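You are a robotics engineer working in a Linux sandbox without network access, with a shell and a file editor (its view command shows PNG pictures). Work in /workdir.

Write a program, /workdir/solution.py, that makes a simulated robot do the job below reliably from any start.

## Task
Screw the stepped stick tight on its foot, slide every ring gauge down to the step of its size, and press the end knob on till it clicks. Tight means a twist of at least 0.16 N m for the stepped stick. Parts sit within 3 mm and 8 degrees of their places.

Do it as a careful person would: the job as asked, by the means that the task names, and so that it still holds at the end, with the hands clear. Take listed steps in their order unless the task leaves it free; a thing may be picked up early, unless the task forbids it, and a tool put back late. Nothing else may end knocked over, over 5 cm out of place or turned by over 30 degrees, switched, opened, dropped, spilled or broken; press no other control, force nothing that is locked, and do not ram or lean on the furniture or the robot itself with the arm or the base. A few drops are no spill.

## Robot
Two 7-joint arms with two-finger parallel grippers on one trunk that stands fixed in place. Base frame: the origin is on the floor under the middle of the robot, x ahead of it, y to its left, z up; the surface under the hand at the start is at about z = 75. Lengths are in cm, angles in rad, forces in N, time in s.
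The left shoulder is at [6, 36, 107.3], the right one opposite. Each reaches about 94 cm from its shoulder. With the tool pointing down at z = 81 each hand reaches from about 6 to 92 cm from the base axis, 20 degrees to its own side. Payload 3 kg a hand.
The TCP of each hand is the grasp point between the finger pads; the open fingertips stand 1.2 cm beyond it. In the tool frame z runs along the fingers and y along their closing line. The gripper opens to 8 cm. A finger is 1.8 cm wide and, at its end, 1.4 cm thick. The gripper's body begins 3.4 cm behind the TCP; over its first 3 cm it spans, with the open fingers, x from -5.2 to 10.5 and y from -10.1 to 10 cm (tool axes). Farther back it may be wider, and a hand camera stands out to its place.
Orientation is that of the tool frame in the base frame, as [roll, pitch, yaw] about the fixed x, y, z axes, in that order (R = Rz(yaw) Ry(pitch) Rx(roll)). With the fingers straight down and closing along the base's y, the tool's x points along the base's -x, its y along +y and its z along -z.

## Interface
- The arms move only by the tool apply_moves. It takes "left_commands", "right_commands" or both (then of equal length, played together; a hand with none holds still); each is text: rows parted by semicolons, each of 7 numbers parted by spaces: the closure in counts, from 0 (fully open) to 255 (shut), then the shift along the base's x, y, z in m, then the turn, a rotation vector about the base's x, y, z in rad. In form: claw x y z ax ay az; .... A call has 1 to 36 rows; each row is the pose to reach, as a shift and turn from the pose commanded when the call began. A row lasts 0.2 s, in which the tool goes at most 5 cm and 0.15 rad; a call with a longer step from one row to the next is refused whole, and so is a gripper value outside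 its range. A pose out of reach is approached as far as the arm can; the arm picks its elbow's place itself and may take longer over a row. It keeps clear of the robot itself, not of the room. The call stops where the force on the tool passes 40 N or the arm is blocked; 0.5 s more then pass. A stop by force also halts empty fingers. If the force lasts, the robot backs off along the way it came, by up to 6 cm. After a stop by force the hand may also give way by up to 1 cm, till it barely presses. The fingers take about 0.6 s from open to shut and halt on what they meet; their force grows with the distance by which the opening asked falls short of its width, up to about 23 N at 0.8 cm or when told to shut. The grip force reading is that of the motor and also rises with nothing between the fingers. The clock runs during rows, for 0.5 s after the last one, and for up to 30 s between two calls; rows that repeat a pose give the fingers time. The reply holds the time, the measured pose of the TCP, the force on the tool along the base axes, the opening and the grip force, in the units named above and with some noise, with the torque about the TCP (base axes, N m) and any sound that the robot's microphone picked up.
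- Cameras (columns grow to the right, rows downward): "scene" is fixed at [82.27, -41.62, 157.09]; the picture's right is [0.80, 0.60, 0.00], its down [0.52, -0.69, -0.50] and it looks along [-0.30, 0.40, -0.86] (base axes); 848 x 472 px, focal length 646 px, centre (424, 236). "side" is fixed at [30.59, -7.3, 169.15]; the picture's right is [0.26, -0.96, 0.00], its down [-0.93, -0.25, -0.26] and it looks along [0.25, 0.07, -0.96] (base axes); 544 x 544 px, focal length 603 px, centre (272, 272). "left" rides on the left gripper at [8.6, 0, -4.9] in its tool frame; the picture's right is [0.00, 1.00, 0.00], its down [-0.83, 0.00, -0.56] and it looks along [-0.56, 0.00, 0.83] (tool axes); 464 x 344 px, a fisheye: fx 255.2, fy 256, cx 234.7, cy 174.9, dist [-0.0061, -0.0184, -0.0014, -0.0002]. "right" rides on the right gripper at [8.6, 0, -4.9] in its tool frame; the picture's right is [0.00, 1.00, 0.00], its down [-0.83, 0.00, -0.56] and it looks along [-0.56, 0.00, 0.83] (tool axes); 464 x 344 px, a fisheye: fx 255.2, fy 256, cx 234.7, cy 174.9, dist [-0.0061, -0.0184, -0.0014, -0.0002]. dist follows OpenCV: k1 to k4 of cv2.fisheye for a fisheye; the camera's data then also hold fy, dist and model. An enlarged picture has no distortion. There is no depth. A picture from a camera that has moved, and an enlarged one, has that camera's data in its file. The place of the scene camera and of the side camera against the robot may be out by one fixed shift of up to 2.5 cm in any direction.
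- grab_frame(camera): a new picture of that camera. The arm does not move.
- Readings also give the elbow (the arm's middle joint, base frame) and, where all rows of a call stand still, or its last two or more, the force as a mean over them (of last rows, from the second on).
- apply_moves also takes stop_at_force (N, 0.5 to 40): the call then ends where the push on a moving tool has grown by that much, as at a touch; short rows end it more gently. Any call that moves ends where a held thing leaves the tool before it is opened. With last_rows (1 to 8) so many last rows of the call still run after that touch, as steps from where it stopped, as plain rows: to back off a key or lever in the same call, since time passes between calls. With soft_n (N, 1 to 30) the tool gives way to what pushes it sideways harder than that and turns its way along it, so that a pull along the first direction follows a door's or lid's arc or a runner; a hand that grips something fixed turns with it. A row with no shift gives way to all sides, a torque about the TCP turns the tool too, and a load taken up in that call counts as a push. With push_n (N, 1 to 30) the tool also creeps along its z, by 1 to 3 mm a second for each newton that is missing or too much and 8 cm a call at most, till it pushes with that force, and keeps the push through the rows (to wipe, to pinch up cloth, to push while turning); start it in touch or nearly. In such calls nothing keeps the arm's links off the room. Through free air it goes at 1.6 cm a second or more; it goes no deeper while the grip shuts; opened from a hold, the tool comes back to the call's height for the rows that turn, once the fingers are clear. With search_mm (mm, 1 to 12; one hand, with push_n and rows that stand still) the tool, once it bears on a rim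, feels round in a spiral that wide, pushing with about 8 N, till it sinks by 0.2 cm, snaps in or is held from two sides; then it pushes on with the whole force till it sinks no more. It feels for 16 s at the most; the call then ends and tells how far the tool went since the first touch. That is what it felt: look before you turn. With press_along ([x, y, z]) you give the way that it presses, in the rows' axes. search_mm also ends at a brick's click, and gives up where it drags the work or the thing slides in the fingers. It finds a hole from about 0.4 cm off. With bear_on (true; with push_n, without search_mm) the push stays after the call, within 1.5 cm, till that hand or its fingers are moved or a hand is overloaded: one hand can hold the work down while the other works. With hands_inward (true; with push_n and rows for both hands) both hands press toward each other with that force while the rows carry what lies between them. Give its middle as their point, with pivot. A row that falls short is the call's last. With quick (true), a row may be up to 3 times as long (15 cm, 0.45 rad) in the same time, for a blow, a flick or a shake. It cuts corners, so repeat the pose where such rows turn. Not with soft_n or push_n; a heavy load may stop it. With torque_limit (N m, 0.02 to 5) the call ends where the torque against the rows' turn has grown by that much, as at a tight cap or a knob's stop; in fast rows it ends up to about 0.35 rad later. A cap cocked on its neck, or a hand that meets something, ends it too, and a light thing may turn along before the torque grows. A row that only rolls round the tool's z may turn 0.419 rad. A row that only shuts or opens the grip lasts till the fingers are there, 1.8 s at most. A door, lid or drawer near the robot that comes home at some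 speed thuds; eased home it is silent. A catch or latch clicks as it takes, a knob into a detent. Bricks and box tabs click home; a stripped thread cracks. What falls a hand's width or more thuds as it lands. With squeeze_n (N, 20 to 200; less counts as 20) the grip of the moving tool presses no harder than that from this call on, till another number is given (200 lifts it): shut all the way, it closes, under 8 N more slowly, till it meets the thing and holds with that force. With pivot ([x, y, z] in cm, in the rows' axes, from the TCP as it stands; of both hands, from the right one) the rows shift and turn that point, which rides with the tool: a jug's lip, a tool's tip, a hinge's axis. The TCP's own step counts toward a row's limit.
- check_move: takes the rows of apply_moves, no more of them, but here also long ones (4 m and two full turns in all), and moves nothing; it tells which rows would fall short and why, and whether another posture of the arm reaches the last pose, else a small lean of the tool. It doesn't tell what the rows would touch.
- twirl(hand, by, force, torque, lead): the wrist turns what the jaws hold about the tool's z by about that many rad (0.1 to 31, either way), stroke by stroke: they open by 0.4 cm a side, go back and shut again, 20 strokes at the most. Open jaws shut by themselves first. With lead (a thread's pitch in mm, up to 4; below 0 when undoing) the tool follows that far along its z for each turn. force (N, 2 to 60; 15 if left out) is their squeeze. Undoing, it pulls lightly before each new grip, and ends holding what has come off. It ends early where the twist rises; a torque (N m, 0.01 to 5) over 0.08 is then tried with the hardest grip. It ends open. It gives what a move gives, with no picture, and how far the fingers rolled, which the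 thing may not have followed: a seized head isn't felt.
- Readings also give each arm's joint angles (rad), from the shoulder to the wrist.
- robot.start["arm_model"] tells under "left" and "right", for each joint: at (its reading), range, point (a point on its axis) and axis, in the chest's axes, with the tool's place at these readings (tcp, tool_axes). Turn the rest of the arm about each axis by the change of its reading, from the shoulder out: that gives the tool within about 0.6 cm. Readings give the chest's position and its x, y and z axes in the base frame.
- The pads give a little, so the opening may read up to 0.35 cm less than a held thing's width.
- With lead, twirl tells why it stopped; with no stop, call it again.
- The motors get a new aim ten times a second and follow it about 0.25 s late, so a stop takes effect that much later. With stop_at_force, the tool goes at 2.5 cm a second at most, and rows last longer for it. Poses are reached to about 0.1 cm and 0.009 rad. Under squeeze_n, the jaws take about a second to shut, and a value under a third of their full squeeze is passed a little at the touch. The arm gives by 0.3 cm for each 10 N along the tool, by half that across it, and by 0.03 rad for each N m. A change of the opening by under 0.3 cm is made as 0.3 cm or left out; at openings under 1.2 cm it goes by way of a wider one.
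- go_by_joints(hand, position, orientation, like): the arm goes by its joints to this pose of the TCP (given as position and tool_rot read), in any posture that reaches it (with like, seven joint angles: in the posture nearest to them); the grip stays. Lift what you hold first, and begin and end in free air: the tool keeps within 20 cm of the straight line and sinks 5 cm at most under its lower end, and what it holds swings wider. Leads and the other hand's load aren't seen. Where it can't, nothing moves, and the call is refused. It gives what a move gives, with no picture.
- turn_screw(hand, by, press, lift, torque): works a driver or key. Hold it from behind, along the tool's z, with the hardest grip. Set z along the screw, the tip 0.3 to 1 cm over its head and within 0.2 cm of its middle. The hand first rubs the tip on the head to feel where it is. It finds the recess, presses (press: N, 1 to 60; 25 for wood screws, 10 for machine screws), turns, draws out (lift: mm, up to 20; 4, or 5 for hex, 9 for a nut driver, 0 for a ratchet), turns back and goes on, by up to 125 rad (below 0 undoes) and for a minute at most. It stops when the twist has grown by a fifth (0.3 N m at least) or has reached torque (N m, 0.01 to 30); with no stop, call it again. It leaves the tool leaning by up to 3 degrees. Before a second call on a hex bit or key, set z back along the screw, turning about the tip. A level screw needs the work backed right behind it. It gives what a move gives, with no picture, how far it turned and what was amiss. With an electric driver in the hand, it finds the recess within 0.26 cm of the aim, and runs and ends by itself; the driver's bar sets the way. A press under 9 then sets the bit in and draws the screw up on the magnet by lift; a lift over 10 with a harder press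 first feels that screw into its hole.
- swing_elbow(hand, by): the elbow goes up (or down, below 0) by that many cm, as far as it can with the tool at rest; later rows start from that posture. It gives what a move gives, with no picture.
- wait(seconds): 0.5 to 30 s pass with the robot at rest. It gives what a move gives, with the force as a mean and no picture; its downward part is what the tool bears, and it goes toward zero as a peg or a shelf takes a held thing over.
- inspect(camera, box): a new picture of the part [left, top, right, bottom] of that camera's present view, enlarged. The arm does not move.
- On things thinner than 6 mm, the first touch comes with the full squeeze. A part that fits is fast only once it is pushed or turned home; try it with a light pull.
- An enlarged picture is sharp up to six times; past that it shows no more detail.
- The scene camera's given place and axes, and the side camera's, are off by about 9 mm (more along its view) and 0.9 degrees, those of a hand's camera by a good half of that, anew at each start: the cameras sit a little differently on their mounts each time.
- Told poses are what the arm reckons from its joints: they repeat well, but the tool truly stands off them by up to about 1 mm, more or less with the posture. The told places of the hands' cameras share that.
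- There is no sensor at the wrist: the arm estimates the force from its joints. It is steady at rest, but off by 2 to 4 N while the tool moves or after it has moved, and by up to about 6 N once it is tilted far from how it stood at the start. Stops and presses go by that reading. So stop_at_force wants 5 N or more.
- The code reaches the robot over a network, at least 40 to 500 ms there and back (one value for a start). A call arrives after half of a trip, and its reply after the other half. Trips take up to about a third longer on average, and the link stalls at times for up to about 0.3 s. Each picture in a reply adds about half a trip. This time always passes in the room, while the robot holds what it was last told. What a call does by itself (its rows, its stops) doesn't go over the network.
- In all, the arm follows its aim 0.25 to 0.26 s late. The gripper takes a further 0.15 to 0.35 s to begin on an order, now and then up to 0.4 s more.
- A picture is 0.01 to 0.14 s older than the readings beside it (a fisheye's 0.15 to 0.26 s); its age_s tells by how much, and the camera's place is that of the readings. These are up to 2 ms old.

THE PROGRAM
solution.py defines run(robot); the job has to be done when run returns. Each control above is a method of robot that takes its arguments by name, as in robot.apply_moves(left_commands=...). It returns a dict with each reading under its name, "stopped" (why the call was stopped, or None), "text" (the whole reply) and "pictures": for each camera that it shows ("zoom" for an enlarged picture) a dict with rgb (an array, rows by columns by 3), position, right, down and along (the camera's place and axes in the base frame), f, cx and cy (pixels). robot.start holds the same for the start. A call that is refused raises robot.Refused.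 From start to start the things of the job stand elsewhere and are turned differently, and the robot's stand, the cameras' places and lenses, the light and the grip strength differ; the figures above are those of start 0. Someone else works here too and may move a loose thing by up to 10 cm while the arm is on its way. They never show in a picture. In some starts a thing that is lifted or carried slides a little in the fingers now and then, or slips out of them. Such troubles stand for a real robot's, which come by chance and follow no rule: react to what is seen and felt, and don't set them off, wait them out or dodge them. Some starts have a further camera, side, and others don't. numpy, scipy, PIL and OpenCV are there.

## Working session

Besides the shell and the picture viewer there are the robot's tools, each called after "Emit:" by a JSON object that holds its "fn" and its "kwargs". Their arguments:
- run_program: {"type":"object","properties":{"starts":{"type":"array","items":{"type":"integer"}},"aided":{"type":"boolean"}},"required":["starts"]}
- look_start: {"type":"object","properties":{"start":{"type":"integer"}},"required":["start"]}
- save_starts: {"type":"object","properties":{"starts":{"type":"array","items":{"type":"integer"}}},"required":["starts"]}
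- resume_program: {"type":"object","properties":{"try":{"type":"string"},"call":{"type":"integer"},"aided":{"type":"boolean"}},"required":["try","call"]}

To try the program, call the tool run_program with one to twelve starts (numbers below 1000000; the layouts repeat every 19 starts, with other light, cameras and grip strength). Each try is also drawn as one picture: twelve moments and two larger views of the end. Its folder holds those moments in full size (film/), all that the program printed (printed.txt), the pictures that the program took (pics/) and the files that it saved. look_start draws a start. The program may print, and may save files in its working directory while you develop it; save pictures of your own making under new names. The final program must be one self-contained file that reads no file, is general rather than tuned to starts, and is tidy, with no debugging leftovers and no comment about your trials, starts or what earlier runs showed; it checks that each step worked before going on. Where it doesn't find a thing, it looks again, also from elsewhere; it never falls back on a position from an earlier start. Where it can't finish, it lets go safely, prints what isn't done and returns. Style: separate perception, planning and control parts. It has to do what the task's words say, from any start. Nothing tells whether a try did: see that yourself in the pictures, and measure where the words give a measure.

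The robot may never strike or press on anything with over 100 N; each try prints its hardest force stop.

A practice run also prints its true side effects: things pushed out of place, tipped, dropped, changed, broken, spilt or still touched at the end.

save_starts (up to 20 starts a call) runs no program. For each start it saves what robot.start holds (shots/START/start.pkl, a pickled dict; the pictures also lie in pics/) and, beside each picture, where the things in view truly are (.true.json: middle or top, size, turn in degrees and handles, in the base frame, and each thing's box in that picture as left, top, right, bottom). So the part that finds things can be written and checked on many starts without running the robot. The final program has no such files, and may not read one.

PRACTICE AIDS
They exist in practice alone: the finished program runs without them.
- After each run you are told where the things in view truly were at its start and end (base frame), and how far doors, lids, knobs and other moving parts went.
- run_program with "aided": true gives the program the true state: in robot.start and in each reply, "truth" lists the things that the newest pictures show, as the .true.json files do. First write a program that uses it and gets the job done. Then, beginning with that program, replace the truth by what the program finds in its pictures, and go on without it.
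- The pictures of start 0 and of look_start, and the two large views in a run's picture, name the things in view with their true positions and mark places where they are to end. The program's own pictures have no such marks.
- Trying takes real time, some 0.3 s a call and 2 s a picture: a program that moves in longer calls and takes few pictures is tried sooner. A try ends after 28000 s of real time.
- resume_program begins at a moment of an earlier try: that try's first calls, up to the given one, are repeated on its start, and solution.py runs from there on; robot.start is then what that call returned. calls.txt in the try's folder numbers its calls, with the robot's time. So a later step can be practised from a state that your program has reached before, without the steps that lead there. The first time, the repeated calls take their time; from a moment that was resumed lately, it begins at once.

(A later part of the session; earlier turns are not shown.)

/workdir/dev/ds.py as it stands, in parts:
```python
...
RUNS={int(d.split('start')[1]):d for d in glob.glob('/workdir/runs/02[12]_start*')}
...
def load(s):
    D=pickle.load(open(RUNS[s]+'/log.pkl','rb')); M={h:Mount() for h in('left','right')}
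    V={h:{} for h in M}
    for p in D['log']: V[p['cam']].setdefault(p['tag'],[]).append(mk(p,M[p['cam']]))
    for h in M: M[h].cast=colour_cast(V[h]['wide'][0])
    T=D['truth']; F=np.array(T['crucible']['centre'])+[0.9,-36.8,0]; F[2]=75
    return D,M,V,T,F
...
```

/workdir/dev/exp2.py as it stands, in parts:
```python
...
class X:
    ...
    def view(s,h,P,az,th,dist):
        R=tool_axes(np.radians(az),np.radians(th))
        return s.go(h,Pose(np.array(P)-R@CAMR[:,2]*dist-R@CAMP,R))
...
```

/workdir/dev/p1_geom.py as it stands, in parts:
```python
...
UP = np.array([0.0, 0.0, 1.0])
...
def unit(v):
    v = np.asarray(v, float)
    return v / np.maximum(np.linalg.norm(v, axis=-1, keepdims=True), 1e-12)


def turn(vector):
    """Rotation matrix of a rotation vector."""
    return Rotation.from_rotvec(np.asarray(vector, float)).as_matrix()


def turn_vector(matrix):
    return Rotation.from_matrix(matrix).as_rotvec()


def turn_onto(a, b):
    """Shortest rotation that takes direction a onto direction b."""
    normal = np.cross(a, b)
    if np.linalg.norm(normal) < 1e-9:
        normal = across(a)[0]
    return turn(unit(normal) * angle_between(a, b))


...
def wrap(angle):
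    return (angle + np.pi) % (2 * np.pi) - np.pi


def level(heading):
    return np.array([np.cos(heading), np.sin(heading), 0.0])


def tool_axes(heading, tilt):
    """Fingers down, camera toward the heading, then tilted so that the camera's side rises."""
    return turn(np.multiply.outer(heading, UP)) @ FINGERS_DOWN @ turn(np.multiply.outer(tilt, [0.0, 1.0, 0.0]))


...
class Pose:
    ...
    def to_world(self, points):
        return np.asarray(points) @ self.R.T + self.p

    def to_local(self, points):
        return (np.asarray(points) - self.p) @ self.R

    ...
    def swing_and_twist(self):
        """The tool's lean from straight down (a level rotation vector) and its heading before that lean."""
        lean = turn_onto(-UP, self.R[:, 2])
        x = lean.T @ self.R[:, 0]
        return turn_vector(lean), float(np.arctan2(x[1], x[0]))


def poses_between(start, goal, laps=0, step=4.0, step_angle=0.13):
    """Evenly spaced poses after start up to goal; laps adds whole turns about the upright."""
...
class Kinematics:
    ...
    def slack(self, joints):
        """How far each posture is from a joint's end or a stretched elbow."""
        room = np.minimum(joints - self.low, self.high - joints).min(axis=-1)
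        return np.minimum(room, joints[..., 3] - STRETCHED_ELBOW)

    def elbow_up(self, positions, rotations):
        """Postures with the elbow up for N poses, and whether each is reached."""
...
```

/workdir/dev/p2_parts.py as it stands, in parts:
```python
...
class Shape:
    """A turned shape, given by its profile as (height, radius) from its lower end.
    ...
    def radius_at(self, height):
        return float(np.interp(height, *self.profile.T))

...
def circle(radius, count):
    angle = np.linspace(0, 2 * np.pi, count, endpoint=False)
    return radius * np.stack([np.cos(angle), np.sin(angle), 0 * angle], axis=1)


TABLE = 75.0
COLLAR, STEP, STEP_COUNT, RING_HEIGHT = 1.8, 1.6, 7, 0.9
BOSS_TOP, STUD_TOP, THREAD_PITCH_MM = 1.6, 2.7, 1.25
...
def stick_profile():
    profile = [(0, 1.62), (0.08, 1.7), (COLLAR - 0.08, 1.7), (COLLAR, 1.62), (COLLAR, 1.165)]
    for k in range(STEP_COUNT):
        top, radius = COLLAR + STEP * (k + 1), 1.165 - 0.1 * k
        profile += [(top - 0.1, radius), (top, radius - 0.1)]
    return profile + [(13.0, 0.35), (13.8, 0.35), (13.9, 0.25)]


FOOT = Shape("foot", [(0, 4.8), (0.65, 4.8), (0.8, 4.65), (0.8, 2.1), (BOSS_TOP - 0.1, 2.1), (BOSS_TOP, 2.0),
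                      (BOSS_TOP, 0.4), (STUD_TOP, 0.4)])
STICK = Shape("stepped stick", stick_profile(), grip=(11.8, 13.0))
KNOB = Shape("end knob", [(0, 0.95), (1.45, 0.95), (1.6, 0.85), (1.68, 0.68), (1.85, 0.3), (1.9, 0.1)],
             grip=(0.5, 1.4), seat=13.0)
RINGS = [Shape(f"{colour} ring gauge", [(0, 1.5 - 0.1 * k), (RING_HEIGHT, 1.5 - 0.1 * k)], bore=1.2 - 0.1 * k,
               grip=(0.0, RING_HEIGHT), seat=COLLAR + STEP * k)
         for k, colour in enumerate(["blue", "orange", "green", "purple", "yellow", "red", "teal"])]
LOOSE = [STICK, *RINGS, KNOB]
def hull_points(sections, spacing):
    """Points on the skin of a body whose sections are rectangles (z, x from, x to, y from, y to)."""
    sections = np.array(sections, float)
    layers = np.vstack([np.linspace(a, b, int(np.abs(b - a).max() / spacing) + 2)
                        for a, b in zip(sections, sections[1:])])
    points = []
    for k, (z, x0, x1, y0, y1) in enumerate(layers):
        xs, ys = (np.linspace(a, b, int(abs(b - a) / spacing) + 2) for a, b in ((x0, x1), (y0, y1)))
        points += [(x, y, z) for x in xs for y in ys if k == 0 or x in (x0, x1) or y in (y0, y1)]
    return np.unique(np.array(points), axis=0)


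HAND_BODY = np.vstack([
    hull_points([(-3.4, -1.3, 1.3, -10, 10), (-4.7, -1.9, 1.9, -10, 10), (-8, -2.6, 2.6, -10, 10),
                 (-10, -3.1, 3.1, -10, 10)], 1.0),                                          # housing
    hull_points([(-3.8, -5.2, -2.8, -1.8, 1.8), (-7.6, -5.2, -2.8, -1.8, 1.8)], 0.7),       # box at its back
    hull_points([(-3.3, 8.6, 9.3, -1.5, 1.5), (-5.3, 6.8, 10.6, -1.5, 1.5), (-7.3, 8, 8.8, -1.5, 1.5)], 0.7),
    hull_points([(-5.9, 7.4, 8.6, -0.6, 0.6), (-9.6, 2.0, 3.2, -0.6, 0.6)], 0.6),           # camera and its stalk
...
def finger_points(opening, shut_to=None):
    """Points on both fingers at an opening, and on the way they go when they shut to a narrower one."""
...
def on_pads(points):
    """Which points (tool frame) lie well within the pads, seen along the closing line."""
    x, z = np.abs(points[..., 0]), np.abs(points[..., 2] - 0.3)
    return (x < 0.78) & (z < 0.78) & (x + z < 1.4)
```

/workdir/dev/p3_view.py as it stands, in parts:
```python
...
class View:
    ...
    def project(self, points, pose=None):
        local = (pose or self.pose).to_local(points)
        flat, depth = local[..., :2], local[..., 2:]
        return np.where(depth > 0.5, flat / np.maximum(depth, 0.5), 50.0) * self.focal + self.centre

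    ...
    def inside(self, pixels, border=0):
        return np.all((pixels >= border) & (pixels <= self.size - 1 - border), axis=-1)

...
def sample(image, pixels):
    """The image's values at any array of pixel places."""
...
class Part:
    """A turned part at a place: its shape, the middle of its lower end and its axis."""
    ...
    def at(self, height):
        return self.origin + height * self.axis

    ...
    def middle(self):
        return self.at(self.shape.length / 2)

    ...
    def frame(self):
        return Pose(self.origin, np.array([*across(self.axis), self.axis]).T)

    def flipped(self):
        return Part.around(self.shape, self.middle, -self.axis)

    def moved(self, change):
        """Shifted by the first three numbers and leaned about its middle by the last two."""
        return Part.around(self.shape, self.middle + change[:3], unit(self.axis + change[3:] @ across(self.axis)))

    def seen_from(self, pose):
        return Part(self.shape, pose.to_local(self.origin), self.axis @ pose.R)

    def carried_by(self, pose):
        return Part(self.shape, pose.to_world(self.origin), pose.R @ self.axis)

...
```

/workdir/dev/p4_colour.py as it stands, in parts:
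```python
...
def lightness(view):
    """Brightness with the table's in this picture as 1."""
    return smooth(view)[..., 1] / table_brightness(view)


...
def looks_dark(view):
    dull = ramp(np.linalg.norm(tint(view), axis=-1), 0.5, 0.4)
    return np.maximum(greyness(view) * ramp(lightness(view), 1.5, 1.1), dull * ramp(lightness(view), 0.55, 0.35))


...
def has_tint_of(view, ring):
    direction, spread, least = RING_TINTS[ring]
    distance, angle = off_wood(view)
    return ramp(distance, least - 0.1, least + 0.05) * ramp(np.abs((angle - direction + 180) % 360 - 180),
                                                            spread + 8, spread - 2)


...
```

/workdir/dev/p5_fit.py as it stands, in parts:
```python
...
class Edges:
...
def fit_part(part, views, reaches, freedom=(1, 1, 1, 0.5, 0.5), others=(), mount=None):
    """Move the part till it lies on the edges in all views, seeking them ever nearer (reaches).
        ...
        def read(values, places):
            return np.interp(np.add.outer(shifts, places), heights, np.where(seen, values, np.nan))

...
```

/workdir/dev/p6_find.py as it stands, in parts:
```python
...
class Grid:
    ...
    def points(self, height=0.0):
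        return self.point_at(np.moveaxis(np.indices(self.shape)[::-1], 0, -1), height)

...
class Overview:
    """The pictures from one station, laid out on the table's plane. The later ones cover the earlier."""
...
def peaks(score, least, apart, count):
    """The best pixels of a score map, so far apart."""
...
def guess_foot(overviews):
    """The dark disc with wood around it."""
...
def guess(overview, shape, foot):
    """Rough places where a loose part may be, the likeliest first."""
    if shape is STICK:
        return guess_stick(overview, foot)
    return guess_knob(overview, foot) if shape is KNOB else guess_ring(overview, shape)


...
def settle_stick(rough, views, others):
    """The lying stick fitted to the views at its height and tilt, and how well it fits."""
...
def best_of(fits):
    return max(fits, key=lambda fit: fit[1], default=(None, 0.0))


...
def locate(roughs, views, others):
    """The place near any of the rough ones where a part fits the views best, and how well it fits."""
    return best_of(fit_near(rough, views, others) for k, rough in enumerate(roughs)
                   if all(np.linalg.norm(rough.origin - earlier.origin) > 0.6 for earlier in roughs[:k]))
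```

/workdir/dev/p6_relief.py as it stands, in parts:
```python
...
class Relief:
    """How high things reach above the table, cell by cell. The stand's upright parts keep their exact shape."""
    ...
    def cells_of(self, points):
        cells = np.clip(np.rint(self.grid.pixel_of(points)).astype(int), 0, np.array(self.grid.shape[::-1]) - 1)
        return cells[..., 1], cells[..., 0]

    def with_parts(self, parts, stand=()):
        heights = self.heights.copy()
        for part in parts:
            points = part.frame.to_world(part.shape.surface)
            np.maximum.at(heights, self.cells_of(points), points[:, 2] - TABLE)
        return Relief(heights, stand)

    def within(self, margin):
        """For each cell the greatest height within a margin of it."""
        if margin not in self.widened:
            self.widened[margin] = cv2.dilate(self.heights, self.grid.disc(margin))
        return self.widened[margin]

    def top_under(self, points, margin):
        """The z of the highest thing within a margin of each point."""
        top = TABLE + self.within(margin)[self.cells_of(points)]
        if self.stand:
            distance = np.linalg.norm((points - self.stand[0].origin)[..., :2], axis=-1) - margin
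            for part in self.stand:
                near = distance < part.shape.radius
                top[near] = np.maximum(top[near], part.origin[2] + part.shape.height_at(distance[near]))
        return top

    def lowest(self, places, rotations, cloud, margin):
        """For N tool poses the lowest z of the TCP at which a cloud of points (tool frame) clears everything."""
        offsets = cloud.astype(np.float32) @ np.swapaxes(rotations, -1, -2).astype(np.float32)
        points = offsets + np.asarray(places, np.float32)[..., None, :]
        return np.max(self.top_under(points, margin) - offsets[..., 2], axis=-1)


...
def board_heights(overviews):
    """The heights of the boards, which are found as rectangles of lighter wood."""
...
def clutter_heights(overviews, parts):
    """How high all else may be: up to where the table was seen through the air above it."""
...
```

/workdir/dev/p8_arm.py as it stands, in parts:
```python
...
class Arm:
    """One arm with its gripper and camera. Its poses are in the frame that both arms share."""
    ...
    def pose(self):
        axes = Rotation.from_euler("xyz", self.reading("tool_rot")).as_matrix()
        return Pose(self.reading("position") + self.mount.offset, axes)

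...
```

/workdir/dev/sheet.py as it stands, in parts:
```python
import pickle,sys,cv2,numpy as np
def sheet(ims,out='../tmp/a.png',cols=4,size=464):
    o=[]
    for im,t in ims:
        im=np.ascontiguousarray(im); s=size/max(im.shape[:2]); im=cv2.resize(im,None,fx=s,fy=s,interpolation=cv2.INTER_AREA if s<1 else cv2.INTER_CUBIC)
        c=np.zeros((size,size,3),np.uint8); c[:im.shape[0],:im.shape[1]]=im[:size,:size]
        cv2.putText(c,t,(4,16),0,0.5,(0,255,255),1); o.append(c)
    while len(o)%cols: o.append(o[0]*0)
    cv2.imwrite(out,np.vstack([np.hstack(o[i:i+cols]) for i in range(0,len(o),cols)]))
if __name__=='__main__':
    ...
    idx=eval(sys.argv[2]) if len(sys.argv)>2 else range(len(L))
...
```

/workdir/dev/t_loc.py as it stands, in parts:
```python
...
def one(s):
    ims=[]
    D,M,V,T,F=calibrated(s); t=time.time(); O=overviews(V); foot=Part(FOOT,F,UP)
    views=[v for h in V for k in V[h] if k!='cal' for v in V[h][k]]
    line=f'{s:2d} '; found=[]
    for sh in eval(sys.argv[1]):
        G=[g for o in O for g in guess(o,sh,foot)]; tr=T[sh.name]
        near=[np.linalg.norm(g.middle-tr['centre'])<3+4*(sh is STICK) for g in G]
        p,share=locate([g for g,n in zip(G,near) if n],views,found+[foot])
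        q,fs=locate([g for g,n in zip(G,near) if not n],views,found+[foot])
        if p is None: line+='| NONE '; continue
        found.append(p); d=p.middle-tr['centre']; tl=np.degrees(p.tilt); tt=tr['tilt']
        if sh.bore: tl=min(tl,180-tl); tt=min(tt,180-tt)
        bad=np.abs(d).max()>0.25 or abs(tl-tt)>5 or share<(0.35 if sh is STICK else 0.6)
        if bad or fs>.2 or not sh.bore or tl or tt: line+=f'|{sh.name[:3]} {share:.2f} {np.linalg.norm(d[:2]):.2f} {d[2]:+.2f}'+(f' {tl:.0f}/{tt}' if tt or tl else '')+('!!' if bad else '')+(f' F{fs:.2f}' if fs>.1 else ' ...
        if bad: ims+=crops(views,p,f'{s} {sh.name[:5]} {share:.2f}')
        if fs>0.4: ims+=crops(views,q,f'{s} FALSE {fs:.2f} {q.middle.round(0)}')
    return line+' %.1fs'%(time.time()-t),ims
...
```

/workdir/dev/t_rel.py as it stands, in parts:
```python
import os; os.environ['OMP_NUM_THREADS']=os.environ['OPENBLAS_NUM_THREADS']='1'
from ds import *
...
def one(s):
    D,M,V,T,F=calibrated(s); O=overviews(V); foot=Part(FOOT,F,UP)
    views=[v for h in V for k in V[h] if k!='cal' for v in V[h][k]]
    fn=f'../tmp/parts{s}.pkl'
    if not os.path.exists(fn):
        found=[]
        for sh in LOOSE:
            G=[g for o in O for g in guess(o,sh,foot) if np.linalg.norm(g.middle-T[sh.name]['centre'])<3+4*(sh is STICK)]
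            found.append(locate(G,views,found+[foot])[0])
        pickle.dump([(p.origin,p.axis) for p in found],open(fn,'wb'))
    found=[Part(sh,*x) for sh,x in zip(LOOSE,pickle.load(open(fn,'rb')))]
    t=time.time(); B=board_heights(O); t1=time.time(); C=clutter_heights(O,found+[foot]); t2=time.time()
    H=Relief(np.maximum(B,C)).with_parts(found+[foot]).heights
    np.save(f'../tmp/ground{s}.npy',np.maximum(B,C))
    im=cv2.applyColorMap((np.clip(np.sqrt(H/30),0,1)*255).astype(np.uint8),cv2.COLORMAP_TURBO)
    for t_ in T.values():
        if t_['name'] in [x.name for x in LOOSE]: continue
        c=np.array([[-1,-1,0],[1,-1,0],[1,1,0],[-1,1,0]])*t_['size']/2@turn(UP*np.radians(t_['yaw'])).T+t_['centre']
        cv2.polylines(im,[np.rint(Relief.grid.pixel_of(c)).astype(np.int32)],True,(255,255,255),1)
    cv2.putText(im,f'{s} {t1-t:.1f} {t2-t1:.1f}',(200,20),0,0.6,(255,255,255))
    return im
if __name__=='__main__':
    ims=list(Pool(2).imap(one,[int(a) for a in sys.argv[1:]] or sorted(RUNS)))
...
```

View /workdir/tmp/a.png

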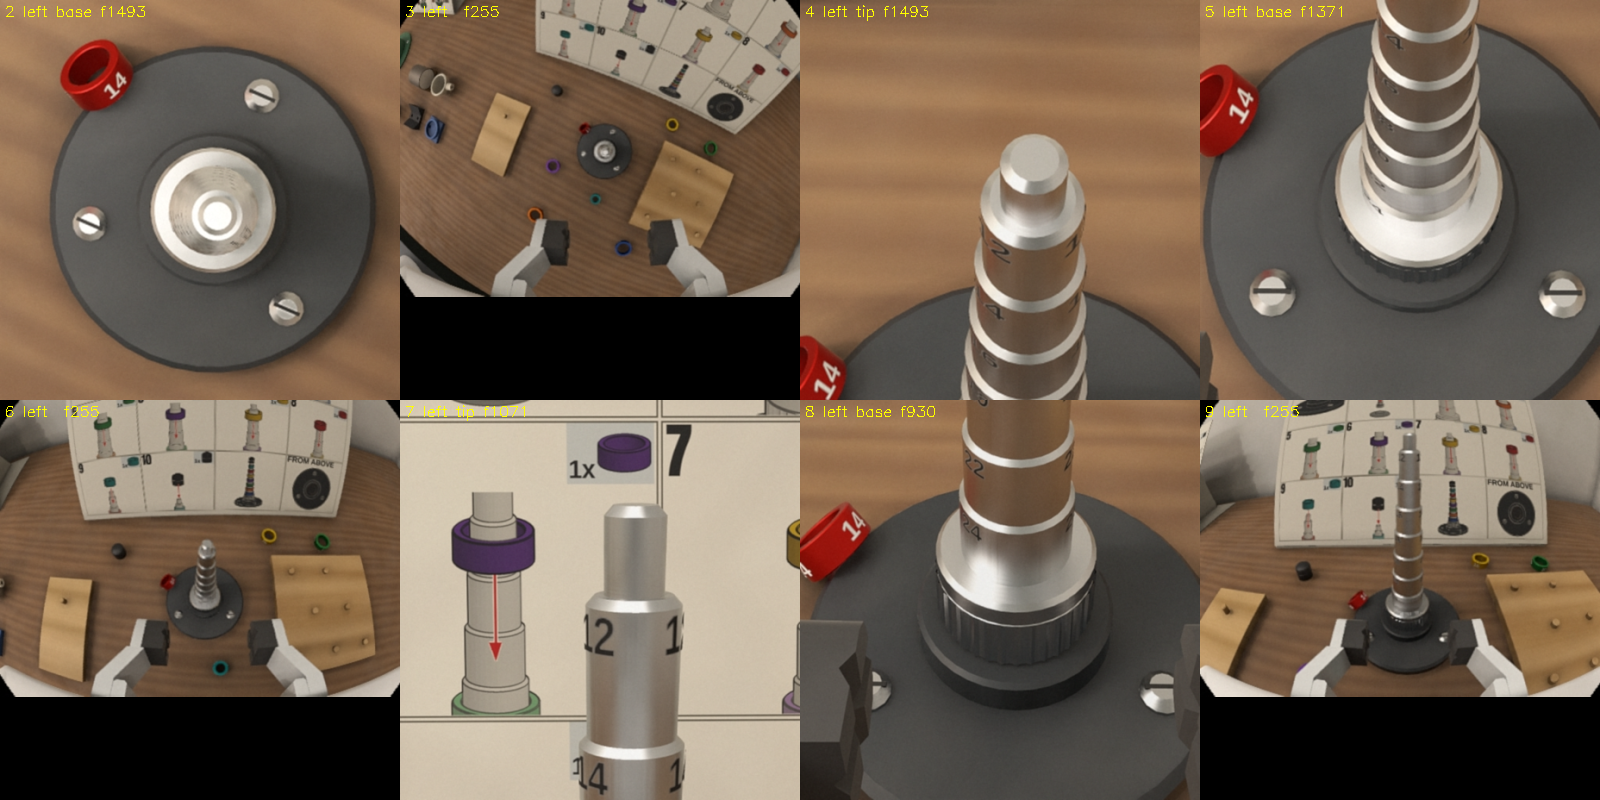

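```bash
cd /workdir/dev; python3 - <<'E'
s=open('p2_parts.py').read()
s=s.replace("""        xs, ys = (np.linspace(a, b, int(abs(b - a) / spacing) + 2) for a, b in ((x0, x1), (y0, y1)))""",
"""        xs, ys = (np.linspace(a, b, 2 * int(abs(b - a) / spacing / 2 + 0.9) + 1) for a, b in ((x0, x1), (y0, y1)))""")
s=s.replace("""STICK = Shape("stepped stick", stick_profile(), grip=(11.8, 13.0))""","""STICK = Shape("stepped stick", stick_profile(), grip=(11.9, 12.9), seat=0.0)
STICK_BALANCE = (3.9, 4.9)""")
open('p2_parts.py','w').write(s)
s=open('p6_relief.py').read()
s=s.replace('''    def top_under(self, points, margin):
        """The z of the highest thing within a margin of each point."""
        top = TABLE + self.within(margin)[self.cells_of(points)]
        if self.stand:
            distance = np.linalg.norm((points - self.stand[0].origin)[..., :2], axis=-1) - margin
''','''    def top_under(self, points, margin, off_stand=None):
        """The z of the highest thing within a margin of each point; the stand may have a margin of its own."""
        top = TABLE + self.within(margin)[self.cells_of(points)]
        if self.stand:
            distance = np.linalg.norm((points - self.stand[0].origin)[..., :2], axis=-1) - (off_stand or margin)
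''')
s=s.replace("def lowest(self, places, rotations, cloud, margin):","def lowest(self, places, rotations, cloud, margin, off_stand=None):")
s=s.replace("self.top_under(points, margin) -","self.top_under(points, margin, off_stand) -")
open('p6_relief.py','w').write(s)
E
cat > p6_scene.py <<'E'

# ======================================================================================================
# Perception: the whole scene, and checks on the stand
# ======================================================================================================

@dataclass
class Scene:
    """What is where: the foot, the fixed ground, the loose parts by shape, and the parts on the stand."""
    foot: Part
    ground: Relief
    loose: dict
    stand: list

    def place_of(self, shape):
        return Part(shape, self.foot.at(BOSS_TOP + shape.seat), UP)

    def parts(self, *without):
        return [part for part in (self.foot, *self.stand, *self.loose.values()) if part.shape not in without]

    def relief(self, *without):
        return self.ground.with_parts([part for part in self.loose.values() if part.shape not in without], self.stand)

    def off_foot(self, part):
        """How far a part's middle is from the foot's axis."""
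        return float(np.linalg.norm((part.middle - self.foot.origin)[:2]))


def least_share(shape):
    """How well a part must fit its pictures to count as found."""
    return {STICK: 0.27, KNOB: 0.45}.get(shape, 0.33)


def overlaps(part, other):
    """Whether a part's middle lies within another part, or in its bore."""
    x, y, z = other.frame.to_local(part.middle)
    return -0.4 < z < other.shape.length + 0.4 and np.hypot(x, y) < other.shape.radius_at(z) + 0.3


def rested(part, ground):
    """A part that stands flat just over or in the ground, put exactly on it."""
    rim = part.origin + circle(0.8 * part.shape.radius, 12)
    top = np.median(ground.top_under(rim, 0.0))
    if part.tilt < 0.02 and abs(part.origin[2] - top) < 0.3:
        return replace(part, origin=np.append(part.origin[:2], top))
    return part


def read_scene(stations, foot, stand):
    """The scene from the pictures of each station, given the foot and what is on it."""
    overviews = [Overview(views) for views, _ in stations]
    views = [view for pictures in stations for view in itertools.chain(*pictures)]
    ground = Relief(board_heights(overviews)).with_parts([foot])
    loose = {}
    for shape in LOOSE[len(stand):]:
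        known = [*stand, *loose.values()]
        roughs = [rough for overview in overviews for rough in guess(overview, shape, foot)
                  if shape is not KNOB or not any(overlaps(rough, other) for other in known)]
        part, share = locate(roughs, views, [foot, *known])
        if share > least_share(shape):
            loose[shape] = rested(part, ground)
    clutter = clutter_heights(overviews, [foot, *stand, *loose.values()])
    return Scene(foot, Relief(np.maximum(ground.heights, clutter)), loose, stand)


def rough_scene(stations):
    """The foot's rough place and a cautious relief, from cameras whose errors aren't known yet; or None."""
    overviews = [Overview(views) for views, _ in stations]
    foot = guess_foot(overviews)
    if foot is None:
        return None
    roughs = [rough for overview in overviews for shape in LOOSE for rough in guess(overview, shape, foot)[:1]]
    return Scene(foot, Relief(np.maximum(clutter_heights(overviews, [foot, *roughs]), 3.5)), {}, [])


def find_again(part, view, others):
    """A lying part fitted to a close view at its known height, and how well it fits."""
    if part.shape is STICK and part.tilt > 0.6:
        return settle_stick(part, [view], others)
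    lean = 0.1 if part.tilt > 0.02 else 0.0
    return fit_part(part, [view], SETTLING, (1, 1, 0, lean, lean), others)


def find_in_hand(part, view):
    """A held part fitted to a view from that hand's camera, and how well it fits."""
    lean = 0.0 if part.shape is KNOB else 0.3
    reaches = (0.6, 0.35, 0.2, 0.12, 0.08, 0.05)
    return best_of(fit_part(part.moved(np.array([0, 0, slide, 0, 0])), [view], reaches, (0.5, 0.5, 0.5, lean, lean))
                   for slide in (0.0, -0.4))


def facing(part, view, angles):
    """Level directions at these angles from the one that leads from an upright part to the camera."""
    return turn(np.outer(angles, UP)) @ unit((view.pose.p - part.origin) * (1, 1, 0))


def height_on_stick(view, shape, stick):
    """At which height of the upright stick a side view shows the lower end of a ring or the knob; or None."""
    heights = np.arange(0.5, STICK.length + 3.0, 0.05)
    skin = stick.at(heights[:, None, None]) + shape.radius * facing(stick, view, np.linspace(-0.9, 0.9, 13))
    like = looks_dark(view) if shape is KNOB else has_tint_of(view, shape)
    band = sample(like, view.project(skin)).mean(axis=1) * (heights > shape.seat - 1.0)
    step = np.concatenate([np.full(6, -0.5 / 6), np.full(14, 1 / 14)])
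    score = np.correlate(band, step)
    return heights[score.argmax() + 6] - 0.025 if score.max() > 0.35 else None


def ink_on_stick(view, stick):
    """The printed numbers on the side of the upright stick that faces the camera, unrolled."""
    heights = COLLAR + np.add.outer(STEP * np.arange(4), np.arange(0.3, STEP - 0.15, 0.03))
    radii = np.interp(heights, *STICK.profile.T)[..., None, None]
    pixels = view.project(stick.at(heights[..., None, None]) + radii * facing(stick, view, np.linspace(-1.1, 1.1, 90)))
    light = np.log(sample(lightness(view), pixels) + 0.05)
    ink = np.clip(ndimage.grey_closing(light, (1, 13, 13)) - light - 0.15, 0, 0.5) * view.inside(pixels)
    return ndimage.gaussian_filter(ink, (0, 3, 2))


def has_turned(before, after, stick):
    """Whether the numbers on the stick have moved between two views from the same place."""
    first, second = (ink_on_stick(view, stick).ravel() for view in (before, after))
    return unit(first) @ unit(second) < 0.75
E
cat > p7_plan.py <<'E'

# ======================================================================================================
# Planning
# ======================================================================================================

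HEADINGS = np.radians(np.arange(-180, 180, 10))
MOST_DROP = 3.5


def stacked(poses):
    return np.array([pose.p for pose in poses]), np.array([pose.R for pose in poses])


def by_cost(cost, count):
    """The indices of the lowest finite costs, the lowest first."""
    return [k for k in np.argsort(cost)[:count] if np.isfinite(cost[k])]


def strain(arm, places, rotations):
    """A cost for N tool poses that grows toward the limits of the arm's reach, and is infinite beyond."""
    joints, reached = arm.kinematics.elbow_up(places - arm.mount.offset, rotations)
    return np.where(reached, 5 * np.maximum(0.45 - arm.kinematics.slack(joints), 0), np.inf)


def off_easy_heading(arm, headings):
    """How far headings are from the one at which the hand points away from its own shoulder."""
    return np.abs(wrap(headings + 0.35 * arm.side))


def hand_cloud(opening, load=None):
    """Points on the whole hand and on what it holds."""
    held = [load.frame.to_world(load.shape.sparse_surface)] if load else []
    return np.vstack([HAND_BODY, finger_points(opening, 0.1), *held])


def is_clear(relief, poses, cloud, margin=1.0):
    places, rotations = stacked(poses)
    return bool(np.all(relief.lowest(places, rotations, cloud, margin) + 0.2 < places[:, 2]))


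def routes(start, goal, relief, cloud):
    """Paths from one pose to another that rise just clear of what lies between, the best first."""
    for margin, laps in itertools.product((1.6, 0.8), (0, 1, -1)):
        places, rotations = stacked([start, *poses_between(start, goal, laps, step=1.5, step_angle=0.06)])
        needed = ndimage.maximum_filter1d(relief.lowest(places, rotations, cloud, margin) + margin, 5)
        z = np.maximum(places[:, 2], needed)
        places[:, 2] = np.minimum(np.maximum.accumulate(z), np.maximum.accumulate(z[::-1])[::-1])
        if z.max() < TABLE + 60:
            kept = [0, *range(0, len(z) - 1, 2), -1, -1]
            corners = [start, *(Pose(places[k], rotations[k]) for k in kept), goal]
            yield [pose for a, b in zip(corners, corners[1:]) for pose in poses_between(a, b, step=3.2)]


def looking_at(arm, point, heading, tilt, distance, off_middle=0.0):
    """The tool pose at which the arm's camera sees a point from a distance."""
    axes = tool_axes(np.radians(heading), np.radians(tilt))
    camera = axes @ arm.camera.R
    return Pose(point - unit(camera[:, 2] + off_middle * camera[:, 0]) * distance - axes @ arm.camera.p, axes)


def held_tilt(held):
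    """The tilt that the tool has when the part it holds is upright."""
    return float(np.arctan2(held.axis[0], -held.axis[2]))


def as_held(part, pose):
    """A part in the frame of the tool. A ring is the same either way up, and is taken the way that suits."""
    held = part.seen_from(pose)
    return held.flipped() if part.shape.bore and not -0.9 < held_tilt(held) <= np.pi - 0.9 else held


@dataclass(frozen=True)
class Grasp:
    arm: "Arm"
    part: Part
    pose: Pose
    opening: float
    width: float
    cost: float

    @property
    def held(self):
        return as_held(self.part, self.pose)


def grasp_poses(part, grip, relief, opening, width, margin):
    """Tool poses with the pads on a stretch of the part and the hand clear of all else, and a cost for each."""
    closing = circle(1.0, 36) @ part.frame.R.T
    closing = closing[np.abs(closing[:, 2]) < (0.05 if part.shape is STICK and part.tilt > 0.6 else 0.45)]
    down = unit(closing * closing[:, 2:] - UP)
    plumb = np.stack([np.cross(closing, down), closing, down], axis=-1)
    tilts, shifts = np.array(list(itertools.product((-14, 0, 12, 24, 33, 36), (0.0, -0.35, 0.35)))).T
    rotations = (plumb[:, None] @ turn(np.outer(np.radians(tilts), [0, 1, 0]))).reshape(-1, 3, 3)
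    places = (part.at(np.mean(grip)) + 0.3 * UP + shifts[:, None] * plumb[:, None, :, 0]).reshape(-1, 3)
    places[:, 2] = np.max([places[:, 2],
                           relief.lowest(places, rotations, finger_points(opening, width), margin) + 0.1,
                           relief.lowest(places, rotations, HAND_BODY, margin + 0.6) + 0.1], axis=0)
    line = part.at(np.linspace(*grip, 12)[:, None])
    overlap = on_pads((line - places[:, None]) @ rotations).mean(axis=1)
    cost = 4 * (1 - overlap) + np.tile(np.abs(shifts), len(plumb)) + np.abs(rotations[:, 2, 1])
    good = overlap > (0.9 if part.shape is STICK else 0.4)
    return places[good], rotations[good], cost[good]


def plan_grasps(scene, arms, part, best_tilt=0.0, grip=None, shunned=()):
    """Ways to take a part from above, the best first. Those like the shunned ones come late."""
    grip, relief, grasps = grip or part.shape.grip, scene.relief(part.shape), []
    width = 2 * part.shape.radius_at(np.mean(grip))
    for play, margin, risk in ((1.2, 0.4, 0.0), (0.7, 0.2, 1.0), (0.7, 0.0, 2.5)):
        places, rotations, cost = grasp_poses(part, grip, relief, width + play, width, margin)
        if not len(cost):
            continue
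        poses = [Pose(p, R) for p, R in zip(places, rotations)]
        tilts = (np.arcsin(rotations[:, 2, 0]) if part.shape is STICK
                 else np.array([held_tilt(as_held(part, pose)) for pose in poses]))
        cost += risk + 2.5 * np.abs(tilts - best_tilt)
        for failed in shunned:
            if failed.part.shape is part.shape:
                cost += 2.0 * np.abs(rotations[:, :, 1] @ failed.pose.R[:, 1]) ** 8
        for arm in arms:
            far_side = np.maximum(-arm.side * part.middle[1] / 15 + 0.5, 0)
            total = (cost + far_side + 0.2 * off_easy_heading(arm, np.arctan2(rotations[:, 1, 0], rotations[:, 0, 0]))
                     + np.maximum(strain(arm, places, rotations), strain(arm, places + 8 * UP, rotations)))
            grasps += [Grasp(arm, part, poses[k], width + play, width, total[k]) for k in by_cost(total, 25)]
    return sorted(grasps, key=lambda grasp: grasp.cost)


def upright_axes(held, headings):
    """The tool's axes at these headings that hold a part upright."""
    axes = tool_axes(0.0, held_tilt(held))
    return turn(np.multiply.outer(headings, UP)) @ turn_onto(axes @ held.axis, UP) @ axes


def seating(scene, held, opening, headings):
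    """Tool poses at these headings that hold a part in its place, and how far over each the hand must stop."""
    rotations = upright_axes(held, headings)
    places = scene.place_of(held.shape).origin - rotations @ held.origin
    relief, width = scene.relief(held.shape), 2 * held.shape.radius_at(np.mean(held.shape.grip))
    lowest = np.maximum(relief.lowest(places, rotations, HAND_BODY, 1.6, off_stand=0.2) + 0.3,
                        relief.lowest(places, rotations, finger_points(opening, width), 0.4, off_stand=0.1) + 0.1)
    return places, rotations, np.maximum(lowest - places[:, 2], 0)


def can_be_seated(scene, grasp):
    """Whether a ring or the knob can go to its place just as it is grasped."""
    held = grasp.held
    if held.shape is KNOB:
        return grasp.part.tilt < 0.1
    return seating(scene, held, grasp.opening, np.zeros(1))[2][0] < MOST_DROP


def entry_height(scene, shape):
    """How far over its place a part meets the stud or the stick's tip."""
    return STUD_TOP - BOSS_TOP if shape is STICK else STICK.length - shape.seat


def plan_hovering(scene, arm, held, opening, gap):
    """Poses that hold a part in line with the stand, a gap over the stud or the tip, the best first."""
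    places, rotations, drops = seating(scene, held, opening, HEADINGS)
    above = places + (entry_height(scene, held.shape) + gap) * UP
    cost = (drops + 0.5 * off_easy_heading(arm, HEADINGS)
            + np.maximum(strain(arm, places, rotations), strain(arm, above, rotations)))
    return [Pose(above[k], rotations[k]) for k in by_cost(cost, 8) if drops[k] < MOST_DROP + 2]


def erecting_path(grasp):
    """The way from a grasp of the lying stick's top step to the stick standing on its collar."""
    stick, start = grasp.part, grasp.pose
    hinge = unit(np.cross(stick.axis, UP))
    rim = stick.origin - STICK.radius * np.cross(hinge, stick.axis)
    grip = stick.at(np.mean(STICK.grip))
    lean = turn_vector(turn_onto(start.R[:, 2], -UP))
    path = []
    for share in np.linspace(0, 1, 25)[1:]:
        righted = turn(share * lean)
        place = rim + turn(share * stick.tilt * hinge) @ (grip - rim) + righted @ (start.p - grip)
        path.append(Pose(place, righted @ start.R))
    return path


def can_be_erected(scene, grasp):
    """Whether the stick stands already, or the hand is clear all the way up."""
    return grasp.part.tilt < 0.6 or is_clear(scene.relief(STICK), erecting_path(grasp)[2:], HAND_BODY)


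def free_spots(scene, part):
    """Places on the bare table with room for the hand all around, the nearest to a part first."""
    grid, relief = Relief.grid, scene.relief(part.shape)
    room = ndimage.distance_transform_edt(relief.heights == 0)[::5, ::5] / grid.scale - part.shape.length / 2
    spots = grid.points()[::5, ::5]
    off_foot = np.linalg.norm((spots - scene.foot.origin)[..., :2], axis=-1)
    allowed = ((spots[..., 0] > 40) & (spots[..., 0] < scene.foot.origin[0] + 3) & (np.abs(spots[..., 1]) < 36)
               & (off_foot > 13 + part.shape.length / 2) & (room > 2.0))
    cost = np.linalg.norm(spots - part.middle, axis=-1) + 12 * np.maximum(4.5 - room, 0)
    return [spots[row, column] for column, row in peaks(np.where(allowed, -cost, -999), -998, 5, 4)]


def plan_setting_down(scene, arm, held, opening):
    """Poses that lay a held part on a free spot: the stick as it is, the others as flat as the hand can."""
    now, relief = arm.pose, scene.relief(held.shape)
    heading = now.swing_and_twist()[1]
    if held.shape is STICK:
        rotations = turn(np.outer(HEADINGS - heading, UP)) @ now.R
    else:
        rotations = tool_axes(HEADINGS, np.clip(held_tilt(held), -0.25, 0.64))
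    plans = []
    for spot in free_spots(scene, held.carried_by(now)):
        places = spot - rotations @ held.middle
        places[:, 2] = relief.lowest(places, rotations, hand_cloud(opening, held), 0.6) + 0.05
        cost = (10 * (places[:, 2] - places[:, 2].min()) + 0.3 * np.abs(wrap(HEADINGS - heading))
                + strain(arm, places, rotations))
        plans += [Pose(places[k], rotations[k]) for k in by_cost(cost, 3) if places[k, 2] < places[:, 2].min() + 0.3]
    return plans


COLLAR_OPENING = 5.0


def on_collar(foot, heading):
    """The tool pose that takes the collar with the pads' corners, leaned so that the camera passes the stick."""
    axes = turn(np.radians(8) * level(heading)) @ tool_axes(heading, np.radians(40))
    to_corner = axes @ [-np.sin(np.radians(40)), 0.0, np.cos(np.radians(40))]
    return Pose(foot.at(BOSS_TOP + 1.25) - 0.65 * to_corner - 0.25 * level(heading), axes)


def plan_tightening(scene, arms):
    """Strokes that turn the collar clockwise, each as an arm and its poses, the best first."""
    poses = [on_collar(scene.foot, heading) for heading in HEADINGS]
    places, rotations = stacked(poses)
    relief = replace(scene, stand=[]).relief(STICK)
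    blocked = places[:, 2] < np.maximum(relief.lowest(places, rotations, HAND_BODY, 0.8) + 0.1,
                                        relief.lowest(places, rotations, finger_points(COLLAR_OPENING), 0.2) + 0.1)
    plans = []
    for arm in arms:
        cost = np.where(blocked, np.inf, strain(arm, places, rotations) + 0.3 * off_easy_heading(arm, HEADINGS))
        for count, shortness in ((6, 0.0), (4, 1.5)):
            worst = np.max([np.roll(cost, back) for back in range(count)], axis=0) + shortness
            plans += [(worst[k], arm, [on_collar(scene.foot, HEADINGS[k] - np.radians(5 * n))
                                       for n in range(2 * count - 1)]) for k in by_cost(worst, 3)]
    return [plan[1:] for plan in sorted(plans, key=lambda plan: plan[0])]
E
cat > t_plan.py <<'E'
import os; os.environ['OMP_NUM_THREADS']=os.environ['OPENBLAS_NUM_THREADS']='1'
from ds import *
exec(open('p8_arm.py').read())
from multiprocessing import Pool
cv2.setNumThreads(1)
def scene_of(s):
    D=pickle.load(open(RUNS[s]+'/log.pkl','rb')); T=D['truth']; F=np.array(T['crucible']['centre'])+[0.9,-36.8,0]; F[2]=75
    class R: start=D['start']
    arms=[Arm(R,h) for h in('left','right')]; foot=Part(FOOT,F,UP)
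    ground=Relief(np.load(f'../tmp/ground{s}.npy')).with_parts([foot])
    loose={sh:rested(Part(sh,*x),ground) for sh,x in zip(LOOSE,pickle.load(open(f'../tmp/parts{s}.pkl','rb')))}
    return Scene(foot,ground,loose,[]),arms
def d(g): return f"{g.arm.hand[0]}{np.degrees(g.pose.swing_and_twist()[1]):.0f}/{np.degrees(held_tilt(g.held)):.0f} c{g.cost:.1f}"
def one(s):
    sc,arms=scene_of(s); t=time.time(); line=f'{s:2d} '
    G=[g for g in plan_grasps(sc,arms,sc.loose[STICK])[:12] if can_be_erected(sc,g)]
    line+='stick '+(d(G[0]) if G else 'NO '+str([d(g) for g in plan_grasps(sc,arms,sc.loose[STICK],grip=STICK_BALANCE)[:1]]))
    P=plan_tightening(sc,arms); line+=' tight '+(f"{P[0][0].hand[0]}{np.degrees(P[0][1][0].swing_and_twist()[1]):.0f}x{len(P[0][1])}" if P else 'NO')
    built=replace(sc,loose={k:v for k,v in sc.loose.items() if k is not STICK},stand=[sc.place_of(STICK)])
    for sh in LOOSE[1:]:
        p=sc.loose[sh]; G=plan_grasps(built,arms,p,np.radians(35) if sh.bore else 0); ok=[g for g in G[:10] if can_be_seated(built,g)]
        line+=f' |{sh.name[:3]}'+(f'({sc.off_foot(p):.0f})' if sc.off_foot(p)<12 else '')+' '
        if ok: line+=d(ok[0])+(f' d{seating(built,ok[0].held,ok[0].opening,np.zeros(1))[2][0]:.1f}' if sh in RINGS[:3] else '')
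        else:
            line+=('RELOC '+d(G[0]) if G else 'NONE')
            G=plan_grasps(sc,arms,p); line+=' early '+(d(G[0]) if G else 'NONE!!')
        built.stand=built.stand+[sc.place_of(sh)]; del built.loose[sh]
    return line+' %.0fs'%(time.time()-t)
if __name__=='__main__':
    for line in Pool(2).imap(one,[int(a) for a in sys.argv[1:]] or sorted(RUNS)): print(line)
E
python3 t_rel.py 1 2 3 4 13 14 15 18; time python3 t_plan.py
```

```text
 1 stick l34/-96 c0.2 tight r-3x11 |blu(4) l-153/28 c6.1 d3.1 |ora l30/36 c1.6 d1.6 |gre l10/36 c1.5 d0.0 |pur r20/33 c1.4 |yel r-0/36 c1.4 |red l-0/36 c1.4 |tea r50/36 c1.5 |end l-0/0 c0.1 5s
 2 stick NO ['l44/96 c0.5'] tight l37x11 |blu l10/36 c1.7 d3.2 |ora r60/36 c1.5 d1.6 |gre r60/36 c1.5 d0.0 |pur r-10/36 c1.5 |yel r175/33 c1.3 |red r-60/36 c1.7 |tea l10/36 c1.5 |end(9) l-0/0 c0.3 6s
 3 stick NO ['l116/-101 c0.5'] tight r-3x11 |blu(5) RELOC l57/19 c2.9 early l78/5 c2.4 |ora l20/36 c1.6 d1.6 |gre r-20/33 c1.6 d3.1 |pur r50/36 c1.5 |yel r100/36 c1.7 |red r80/33 c2.3 |tea r-10/36 c1.7 |end(8) l-160/0 c0.8 5s
 4 stick l-31/-96 c0.2 tight l37x11 |blu r60/36 c1.5 d3.2 |ora(10) l-80/36 c1.9 d1.6 |gre(9) r-10/36 c1.7 d0.0 |pur r-60/36 c1.7 |yel l-20/33 c1.4 |red(10) r20/12 c2.4 |tea(11) r20/12 c2.7 |end l-110/0 c0.3 5s
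 5 stick NO ['l132/-66 c1.6'] tight l27x11 |blu l60/36 c2.0 d3.2 |ora r40/36 c1.4 d1.6 |gre(10) l-0/36 c1.9 d0.0 |pur r133/33 c0.8 |yel(11) r20/12 c2.6 |red(11) r10/12 c2.4 |tea(9) r-20/36 c1.5 |end(8) r20/0 c0.4 5s
 6 stick l103/-90 c0.4 tight r7x11 |blu l20/36 c1.6 d3.2 |ora l20/36 c1.5 d1.6 |gre(11) l-70/36 c1.6 d0.0 |pur l20/36 c1.7 |yel(9) r-0/36 c1.9 |red(12) r-89/80 c2.6 |tea(10) l-101/30 c1.2 |end l-90/0 c0.2 5s
 7 stick NO ['l64/-90 c0.3'] tight r-3x11 |blu(9) l-80/36 c1.6 d3.2 |ora l10/36 c1.9 d1.6 |gre l30/36 c1.6 d0.0 |pur r14/47 c2.8 |yel(12) l-70/36 c1.6 |red(10) l10/36 c1.9 |tea r150/36 c1.8 |end(12) l-30/0 c0.8 5s
 8 stick l144/96 c0.6 tight l37x11 |blu r50/36 c1.5 d3.2 |ora(11) RELOC l40/12 c3.0 early l40/12 c2.5 |gre r-10/36 c1.8 d0.0 |pur r50/36 c1.5 |yel r-20/36 c1.5 |red r50/36 c1.5 |tea l10/36 c1.5 |end l-0/0 c0.1 6s
 9 stick l67/113 c0.8 tight r-3x11 |blu(9) l20/36 c1.5 d3.2 |ora l20/36 c1.5 d1.6 |gre r60/36 c1.5 d0.0 |pur r-20/36 c1.5 |yel(10) l40/12 c2.5 |red(4) l-147/19 c3.0 |tea r-60/36 c1.7 |end l-20/0 c0.4 5s
10 stick NO ['l-2/-96 c0.1'] tight r7x11 |blu r50/36 c1.5 d3.2 |ora r70/36 c1.6 d1.6 |gre(5) RELOC l14/-4 c4.2 early l-16/-7 c2.0 |pur(6) r-50/-14 c7.7 |yel l30/36 c1.6 |red r10/36 c1.4 |tea l20/36 c1.5 |end r20/24 c1.2 5s
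11 stick l24/-115 c1.6 tight r-3x11 |blu(10) l20/36 c1.5 d3.2 |ora(9) RELOC l80/12 c6.7 early l60/0 c5.4 |gre r-20/36 c1.5 d0.0 |pur l20/36 c1.5 |yel(8) l10/36 c1.6 |red r-1/61 c2.3 |tea r60/36 c1.5 |end RELOC l176/-60 c3.5 early l176/-60 c3.5 5s
13 stick NO ['l150/-96 c0.6'] tight r-3x11 |blu RELOC r20/33 c1.6 early r150/0 c1.6 |ora r-20/36 c1.5 d1.6 |gre r-10/36 c1.9 d0.0 |pur(9) l-130/24 c2.4 |yel r70/36 c1.6 |red l20/36 c1.5 |tea r-20/36 c1.5 |end l-10/0 c0.0 6s
14 stick NO ['l-108/90 c2.2'] tight l27x11 |blu r70/36 c1.6 d3.2 |ora(7) l-110/36 c3.7 d1.4 |gre r-10/36 c1.5 d0.0 |pur r-10/36 c1.5 |yel r-12/74 c1.8 |red(12) l10/36 c1.5 |tea r-0/36 c1.9 |end l-20/36 c2.0 5s
15 stick NO [] tight l27x11 |blu(9) r-10/36 c1.9 d3.2 |ora r-91/28 c2.0 d0.6 |gre r40/36 c1.5 d0.0 |pur r110/36 c1.7 |yel(9) r104/35 c2.7 |red r-10/36 c1.7 |tea r-10/36 c1.5 |end r10/0 c0.0 5s
18 stick r-140/85 c0.6 tight l17x11 |blu r60/36 c1.5 d3.2 |ora l-20/36 c1.8 d1.6 |gre(10) r-20/36 c1.5 d0.0 |pur(12) r-10/36 c1.6 |yel r50/36 c1.5 |red(10) r-0/36 c1.9 |tea r40/36 c1.4 |end(4) r-10/12 c3.6 5s
19 stick NO ['l-156/123 c4.4'] tight l37x11 |blu r-30/36 c1.6 d3.2 |ora l10/36 c1.7 d1.6 |gre r-10/33 c1.5 d3.1 |pur(9) l10/36 c1.7 |yel r-10/36 c1.5 |red(5) l-142/-10 c6.5 |tea(8) r-10/36 c1.6 |end l-140/0 c0.4 5s
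real	0m44.129s
user	1m21.082s
sys	0m2.172s
```

```bash
cd /workdir/dev; cat > t_p2.py <<'E'
from t_plan import *
np.set_printoptions(precision=2,suppress=True,linewidth=200)
for s in (2,3,5,7,10,14,15,19):
    sc,arms=scene_of(s); p=sc.loose[STICK]; rel=sc.relief(STICK)
    G=plan_grasps(sc,arms,p)
    print(s,'tilt',np.degrees(p.tilt).round(),'grip',p.at(12.4),len(G),[(d(g),can_be_erected(sc,g)) for g in G[:3]])
    c=unit(np.cross(p.axis,UP)); R=np.array([np.cross(c,-UP),c,-UP]).T
    print('   ',[(rel.lowest(p.at(12.4)[None],R[None],finger_points(1.13+pl,1.13),m)).round(2) for pl,m in((1.2,.4),(.7,.2),(.7,0))],rel.lowest(p.at(12.4)[None],R[None],HAND_BODY,.6))
sc,arms=scene_of(10); sc=replace(sc,loose={},stand=[sc.place_of(STICK)])
for tilt in (0,12,24,33,35,36,37,38,39,40):
  for sh in (-0.35,0,0.35):
    out=[]
    for ring in RINGS[:5]:
        R=tool_axes(0.,np.radians(tilt)); part=Part(ring,np.array([45.,0,75]),UP); pl=part.middle+sh*level(0)
        zf=sc.relief().lowest(pl[None],R[None],finger_points(4.2,3),.4)[0]+.1; zb=sc.relief().lowest(pl[None],R[None],HAND_BODY,1.)[0]+.1
        pl[2]=max(zf,zb); held=as_held(part,Pose(pl,R)); ov=on_pads(held.at(np.linspace(0,.9,46)[:,None])).mean()
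        out.append(seating(sc,held,2*ring.radius+1.2,np.zeros(1))[2][0])
    if sh==0 or tilt>30: print(tilt,sh,'zf %.2f zb %.2f ov %.2f'%(zf,zb,ov),np.array(out))
E
python3 t_p2.py
```

```text
2 tilt 96.0 grip [75.87  7.29 75.63] 0 []
    [array([78.43], dtype=float32), array([77.96], dtype=float32), array([77.68], dtype=float32)] [81.66]
3 tilt 101.0 grip [71.53  9.2  75.64] 0 []
    [array([77.], dtype=float32), array([77.], dtype=float32), array([77.], dtype=float32)] [76.32]
5 tilt 90.0 grip [56.9  12.78 76.65] 102 [('l132/-90 c0.5', False), ('l132/-78 c1.1', False), ('l132/-104 c1.1', False)]
    [array([77.2], dtype=float32), array([77.2], dtype=float32), array([77.2], dtype=float32)] [73.6]
7 tilt 90.0 grip [65.78 23.58 76.65] 0 []
    [array([78.2], dtype=float32), array([78.2], dtype=float32), array([78.2], dtype=float32)] [73.6]
10 tilt 96.0 grip [62.83 20.43 75.63] 0 []
    [array([77.2], dtype=float32), array([77.2], dtype=float32), array([77.2], dtype=float32)] [73.6]
14 tilt 90.0 grip [77.81 -0.59 76.65] 0 []
    [array([78.9], dtype=float32), array([78.7], dtype=float32), array([77.8], dtype=float32)] [74.3]
15 tilt 96.0 grip [80.18  1.19 75.63] 0 []
    [array([79.54], dtype=float32), array([78.98], dtype=float32), array([78.71], dtype=float32)] [84.87]
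19 tilt 90.0 grip [62.35 19.65 76.65] 82 [('l24/-90 c0.2', False), ('l-156/90 c0.5', False), ('l24/-78 c0.7', False)]
    [array([77.2], dtype=float32), array([77.2], dtype=float32), array([77.2], dtype=float32)] [73.6]
0 0 zf 76.30 zb 71.80 ov 0.76 [7.7 6.1 4.5 2.9 1.3]
12 0 zf 76.42 zb 72.46 ov 0.65 [7.52 5.92 4.32 2.72 1.12]
24 0 zf 76.48 zb 73.74 ov 0.67 [7.28 5.68 4.08 2.48 0.88]
33 -0.35 zf 76.49 zb 74.75 ov 0.52 [1.87 0.27 0.   0.   0.  ]
33 0 zf 76.49 zb 74.75 ov 0.72 [6.33 4.73 3.13 1.53 0.  ]
33 0.35 zf 76.49 zb 74.75 ov 0.35 [7.35 5.75 4.15 2.55 0.95]
35 -0.35 zf 76.48 zb 74.97 ov 0.54 [1.86 0.26 0.   0.   0.  ]
35 0 zf 76.48 zb 74.97 ov 0.70 [3.25 1.65 0.05 0.   0.  ]
35 0.35 zf 76.48 zb 74.97 ov 0.30 [7.29 5.69 4.09 2.49 0.89]
36 -0.35 zf 76.48 zb 75.08 ov 0.54 [1.87 0.27 0.   0.   0.  ]
36 0 zf 76.48 zb 75.08 ov 0.70 [3.22 1.62 0.02 0.   0.  ]
36 0.35 zf 76.48 zb 75.08 ov 0.30 [6.47 4.87 3.27 1.67 0.07]
37 -0.35 zf 76.48 zb 75.19 ov 0.57 [1.84 0.24 0.   0.   0.  ]
37 0 zf 76.48 zb 75.19 ov 0.70 [1.87 0.27 0.   0.   0.  ]
37 0.35 zf 76.48 zb 75.19 ov 0.28 [6.49 4.89 3.29 1.69 0.09]
38 -0.35 zf 76.48 zb 75.31 ov 0.59 [1.84 0.24 0.   0.   0.  ]
38 0 zf 76.48 zb 75.31 ov 0.70 [1.88 0.28 0.   0.   0.  ]
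38 0.35 zf 76.48 zb 75.31 ov 0.28 [6.47 4.87 3.27 1.67 0.07]
39 -0.35 zf 76.47 zb 75.42 ov 0.59 [1.84 0.24 0.   0.   0.  ]
39 0 zf 76.47 zb 75.42 ov 0.70 [1.84 0.24 0.   0.   0.  ]
39 0.35 zf 76.47 zb 75.42 ov 0.26 [4.91 3.31 1.71 0.11 0.  ]
40 -0.35 zf 76.47 zb 75.53 ov 0.61 [1.85 0.25 0.   0.   0.  ]
40 0 zf 76.47 zb 75.53 ov 0.70 [1.85 0.25 0.   0.   0.  ]
40 0.35 zf 76.47 zb 75.53 ov 0.26 [4.89 3.29 1.69 0.09 0.  ]
```

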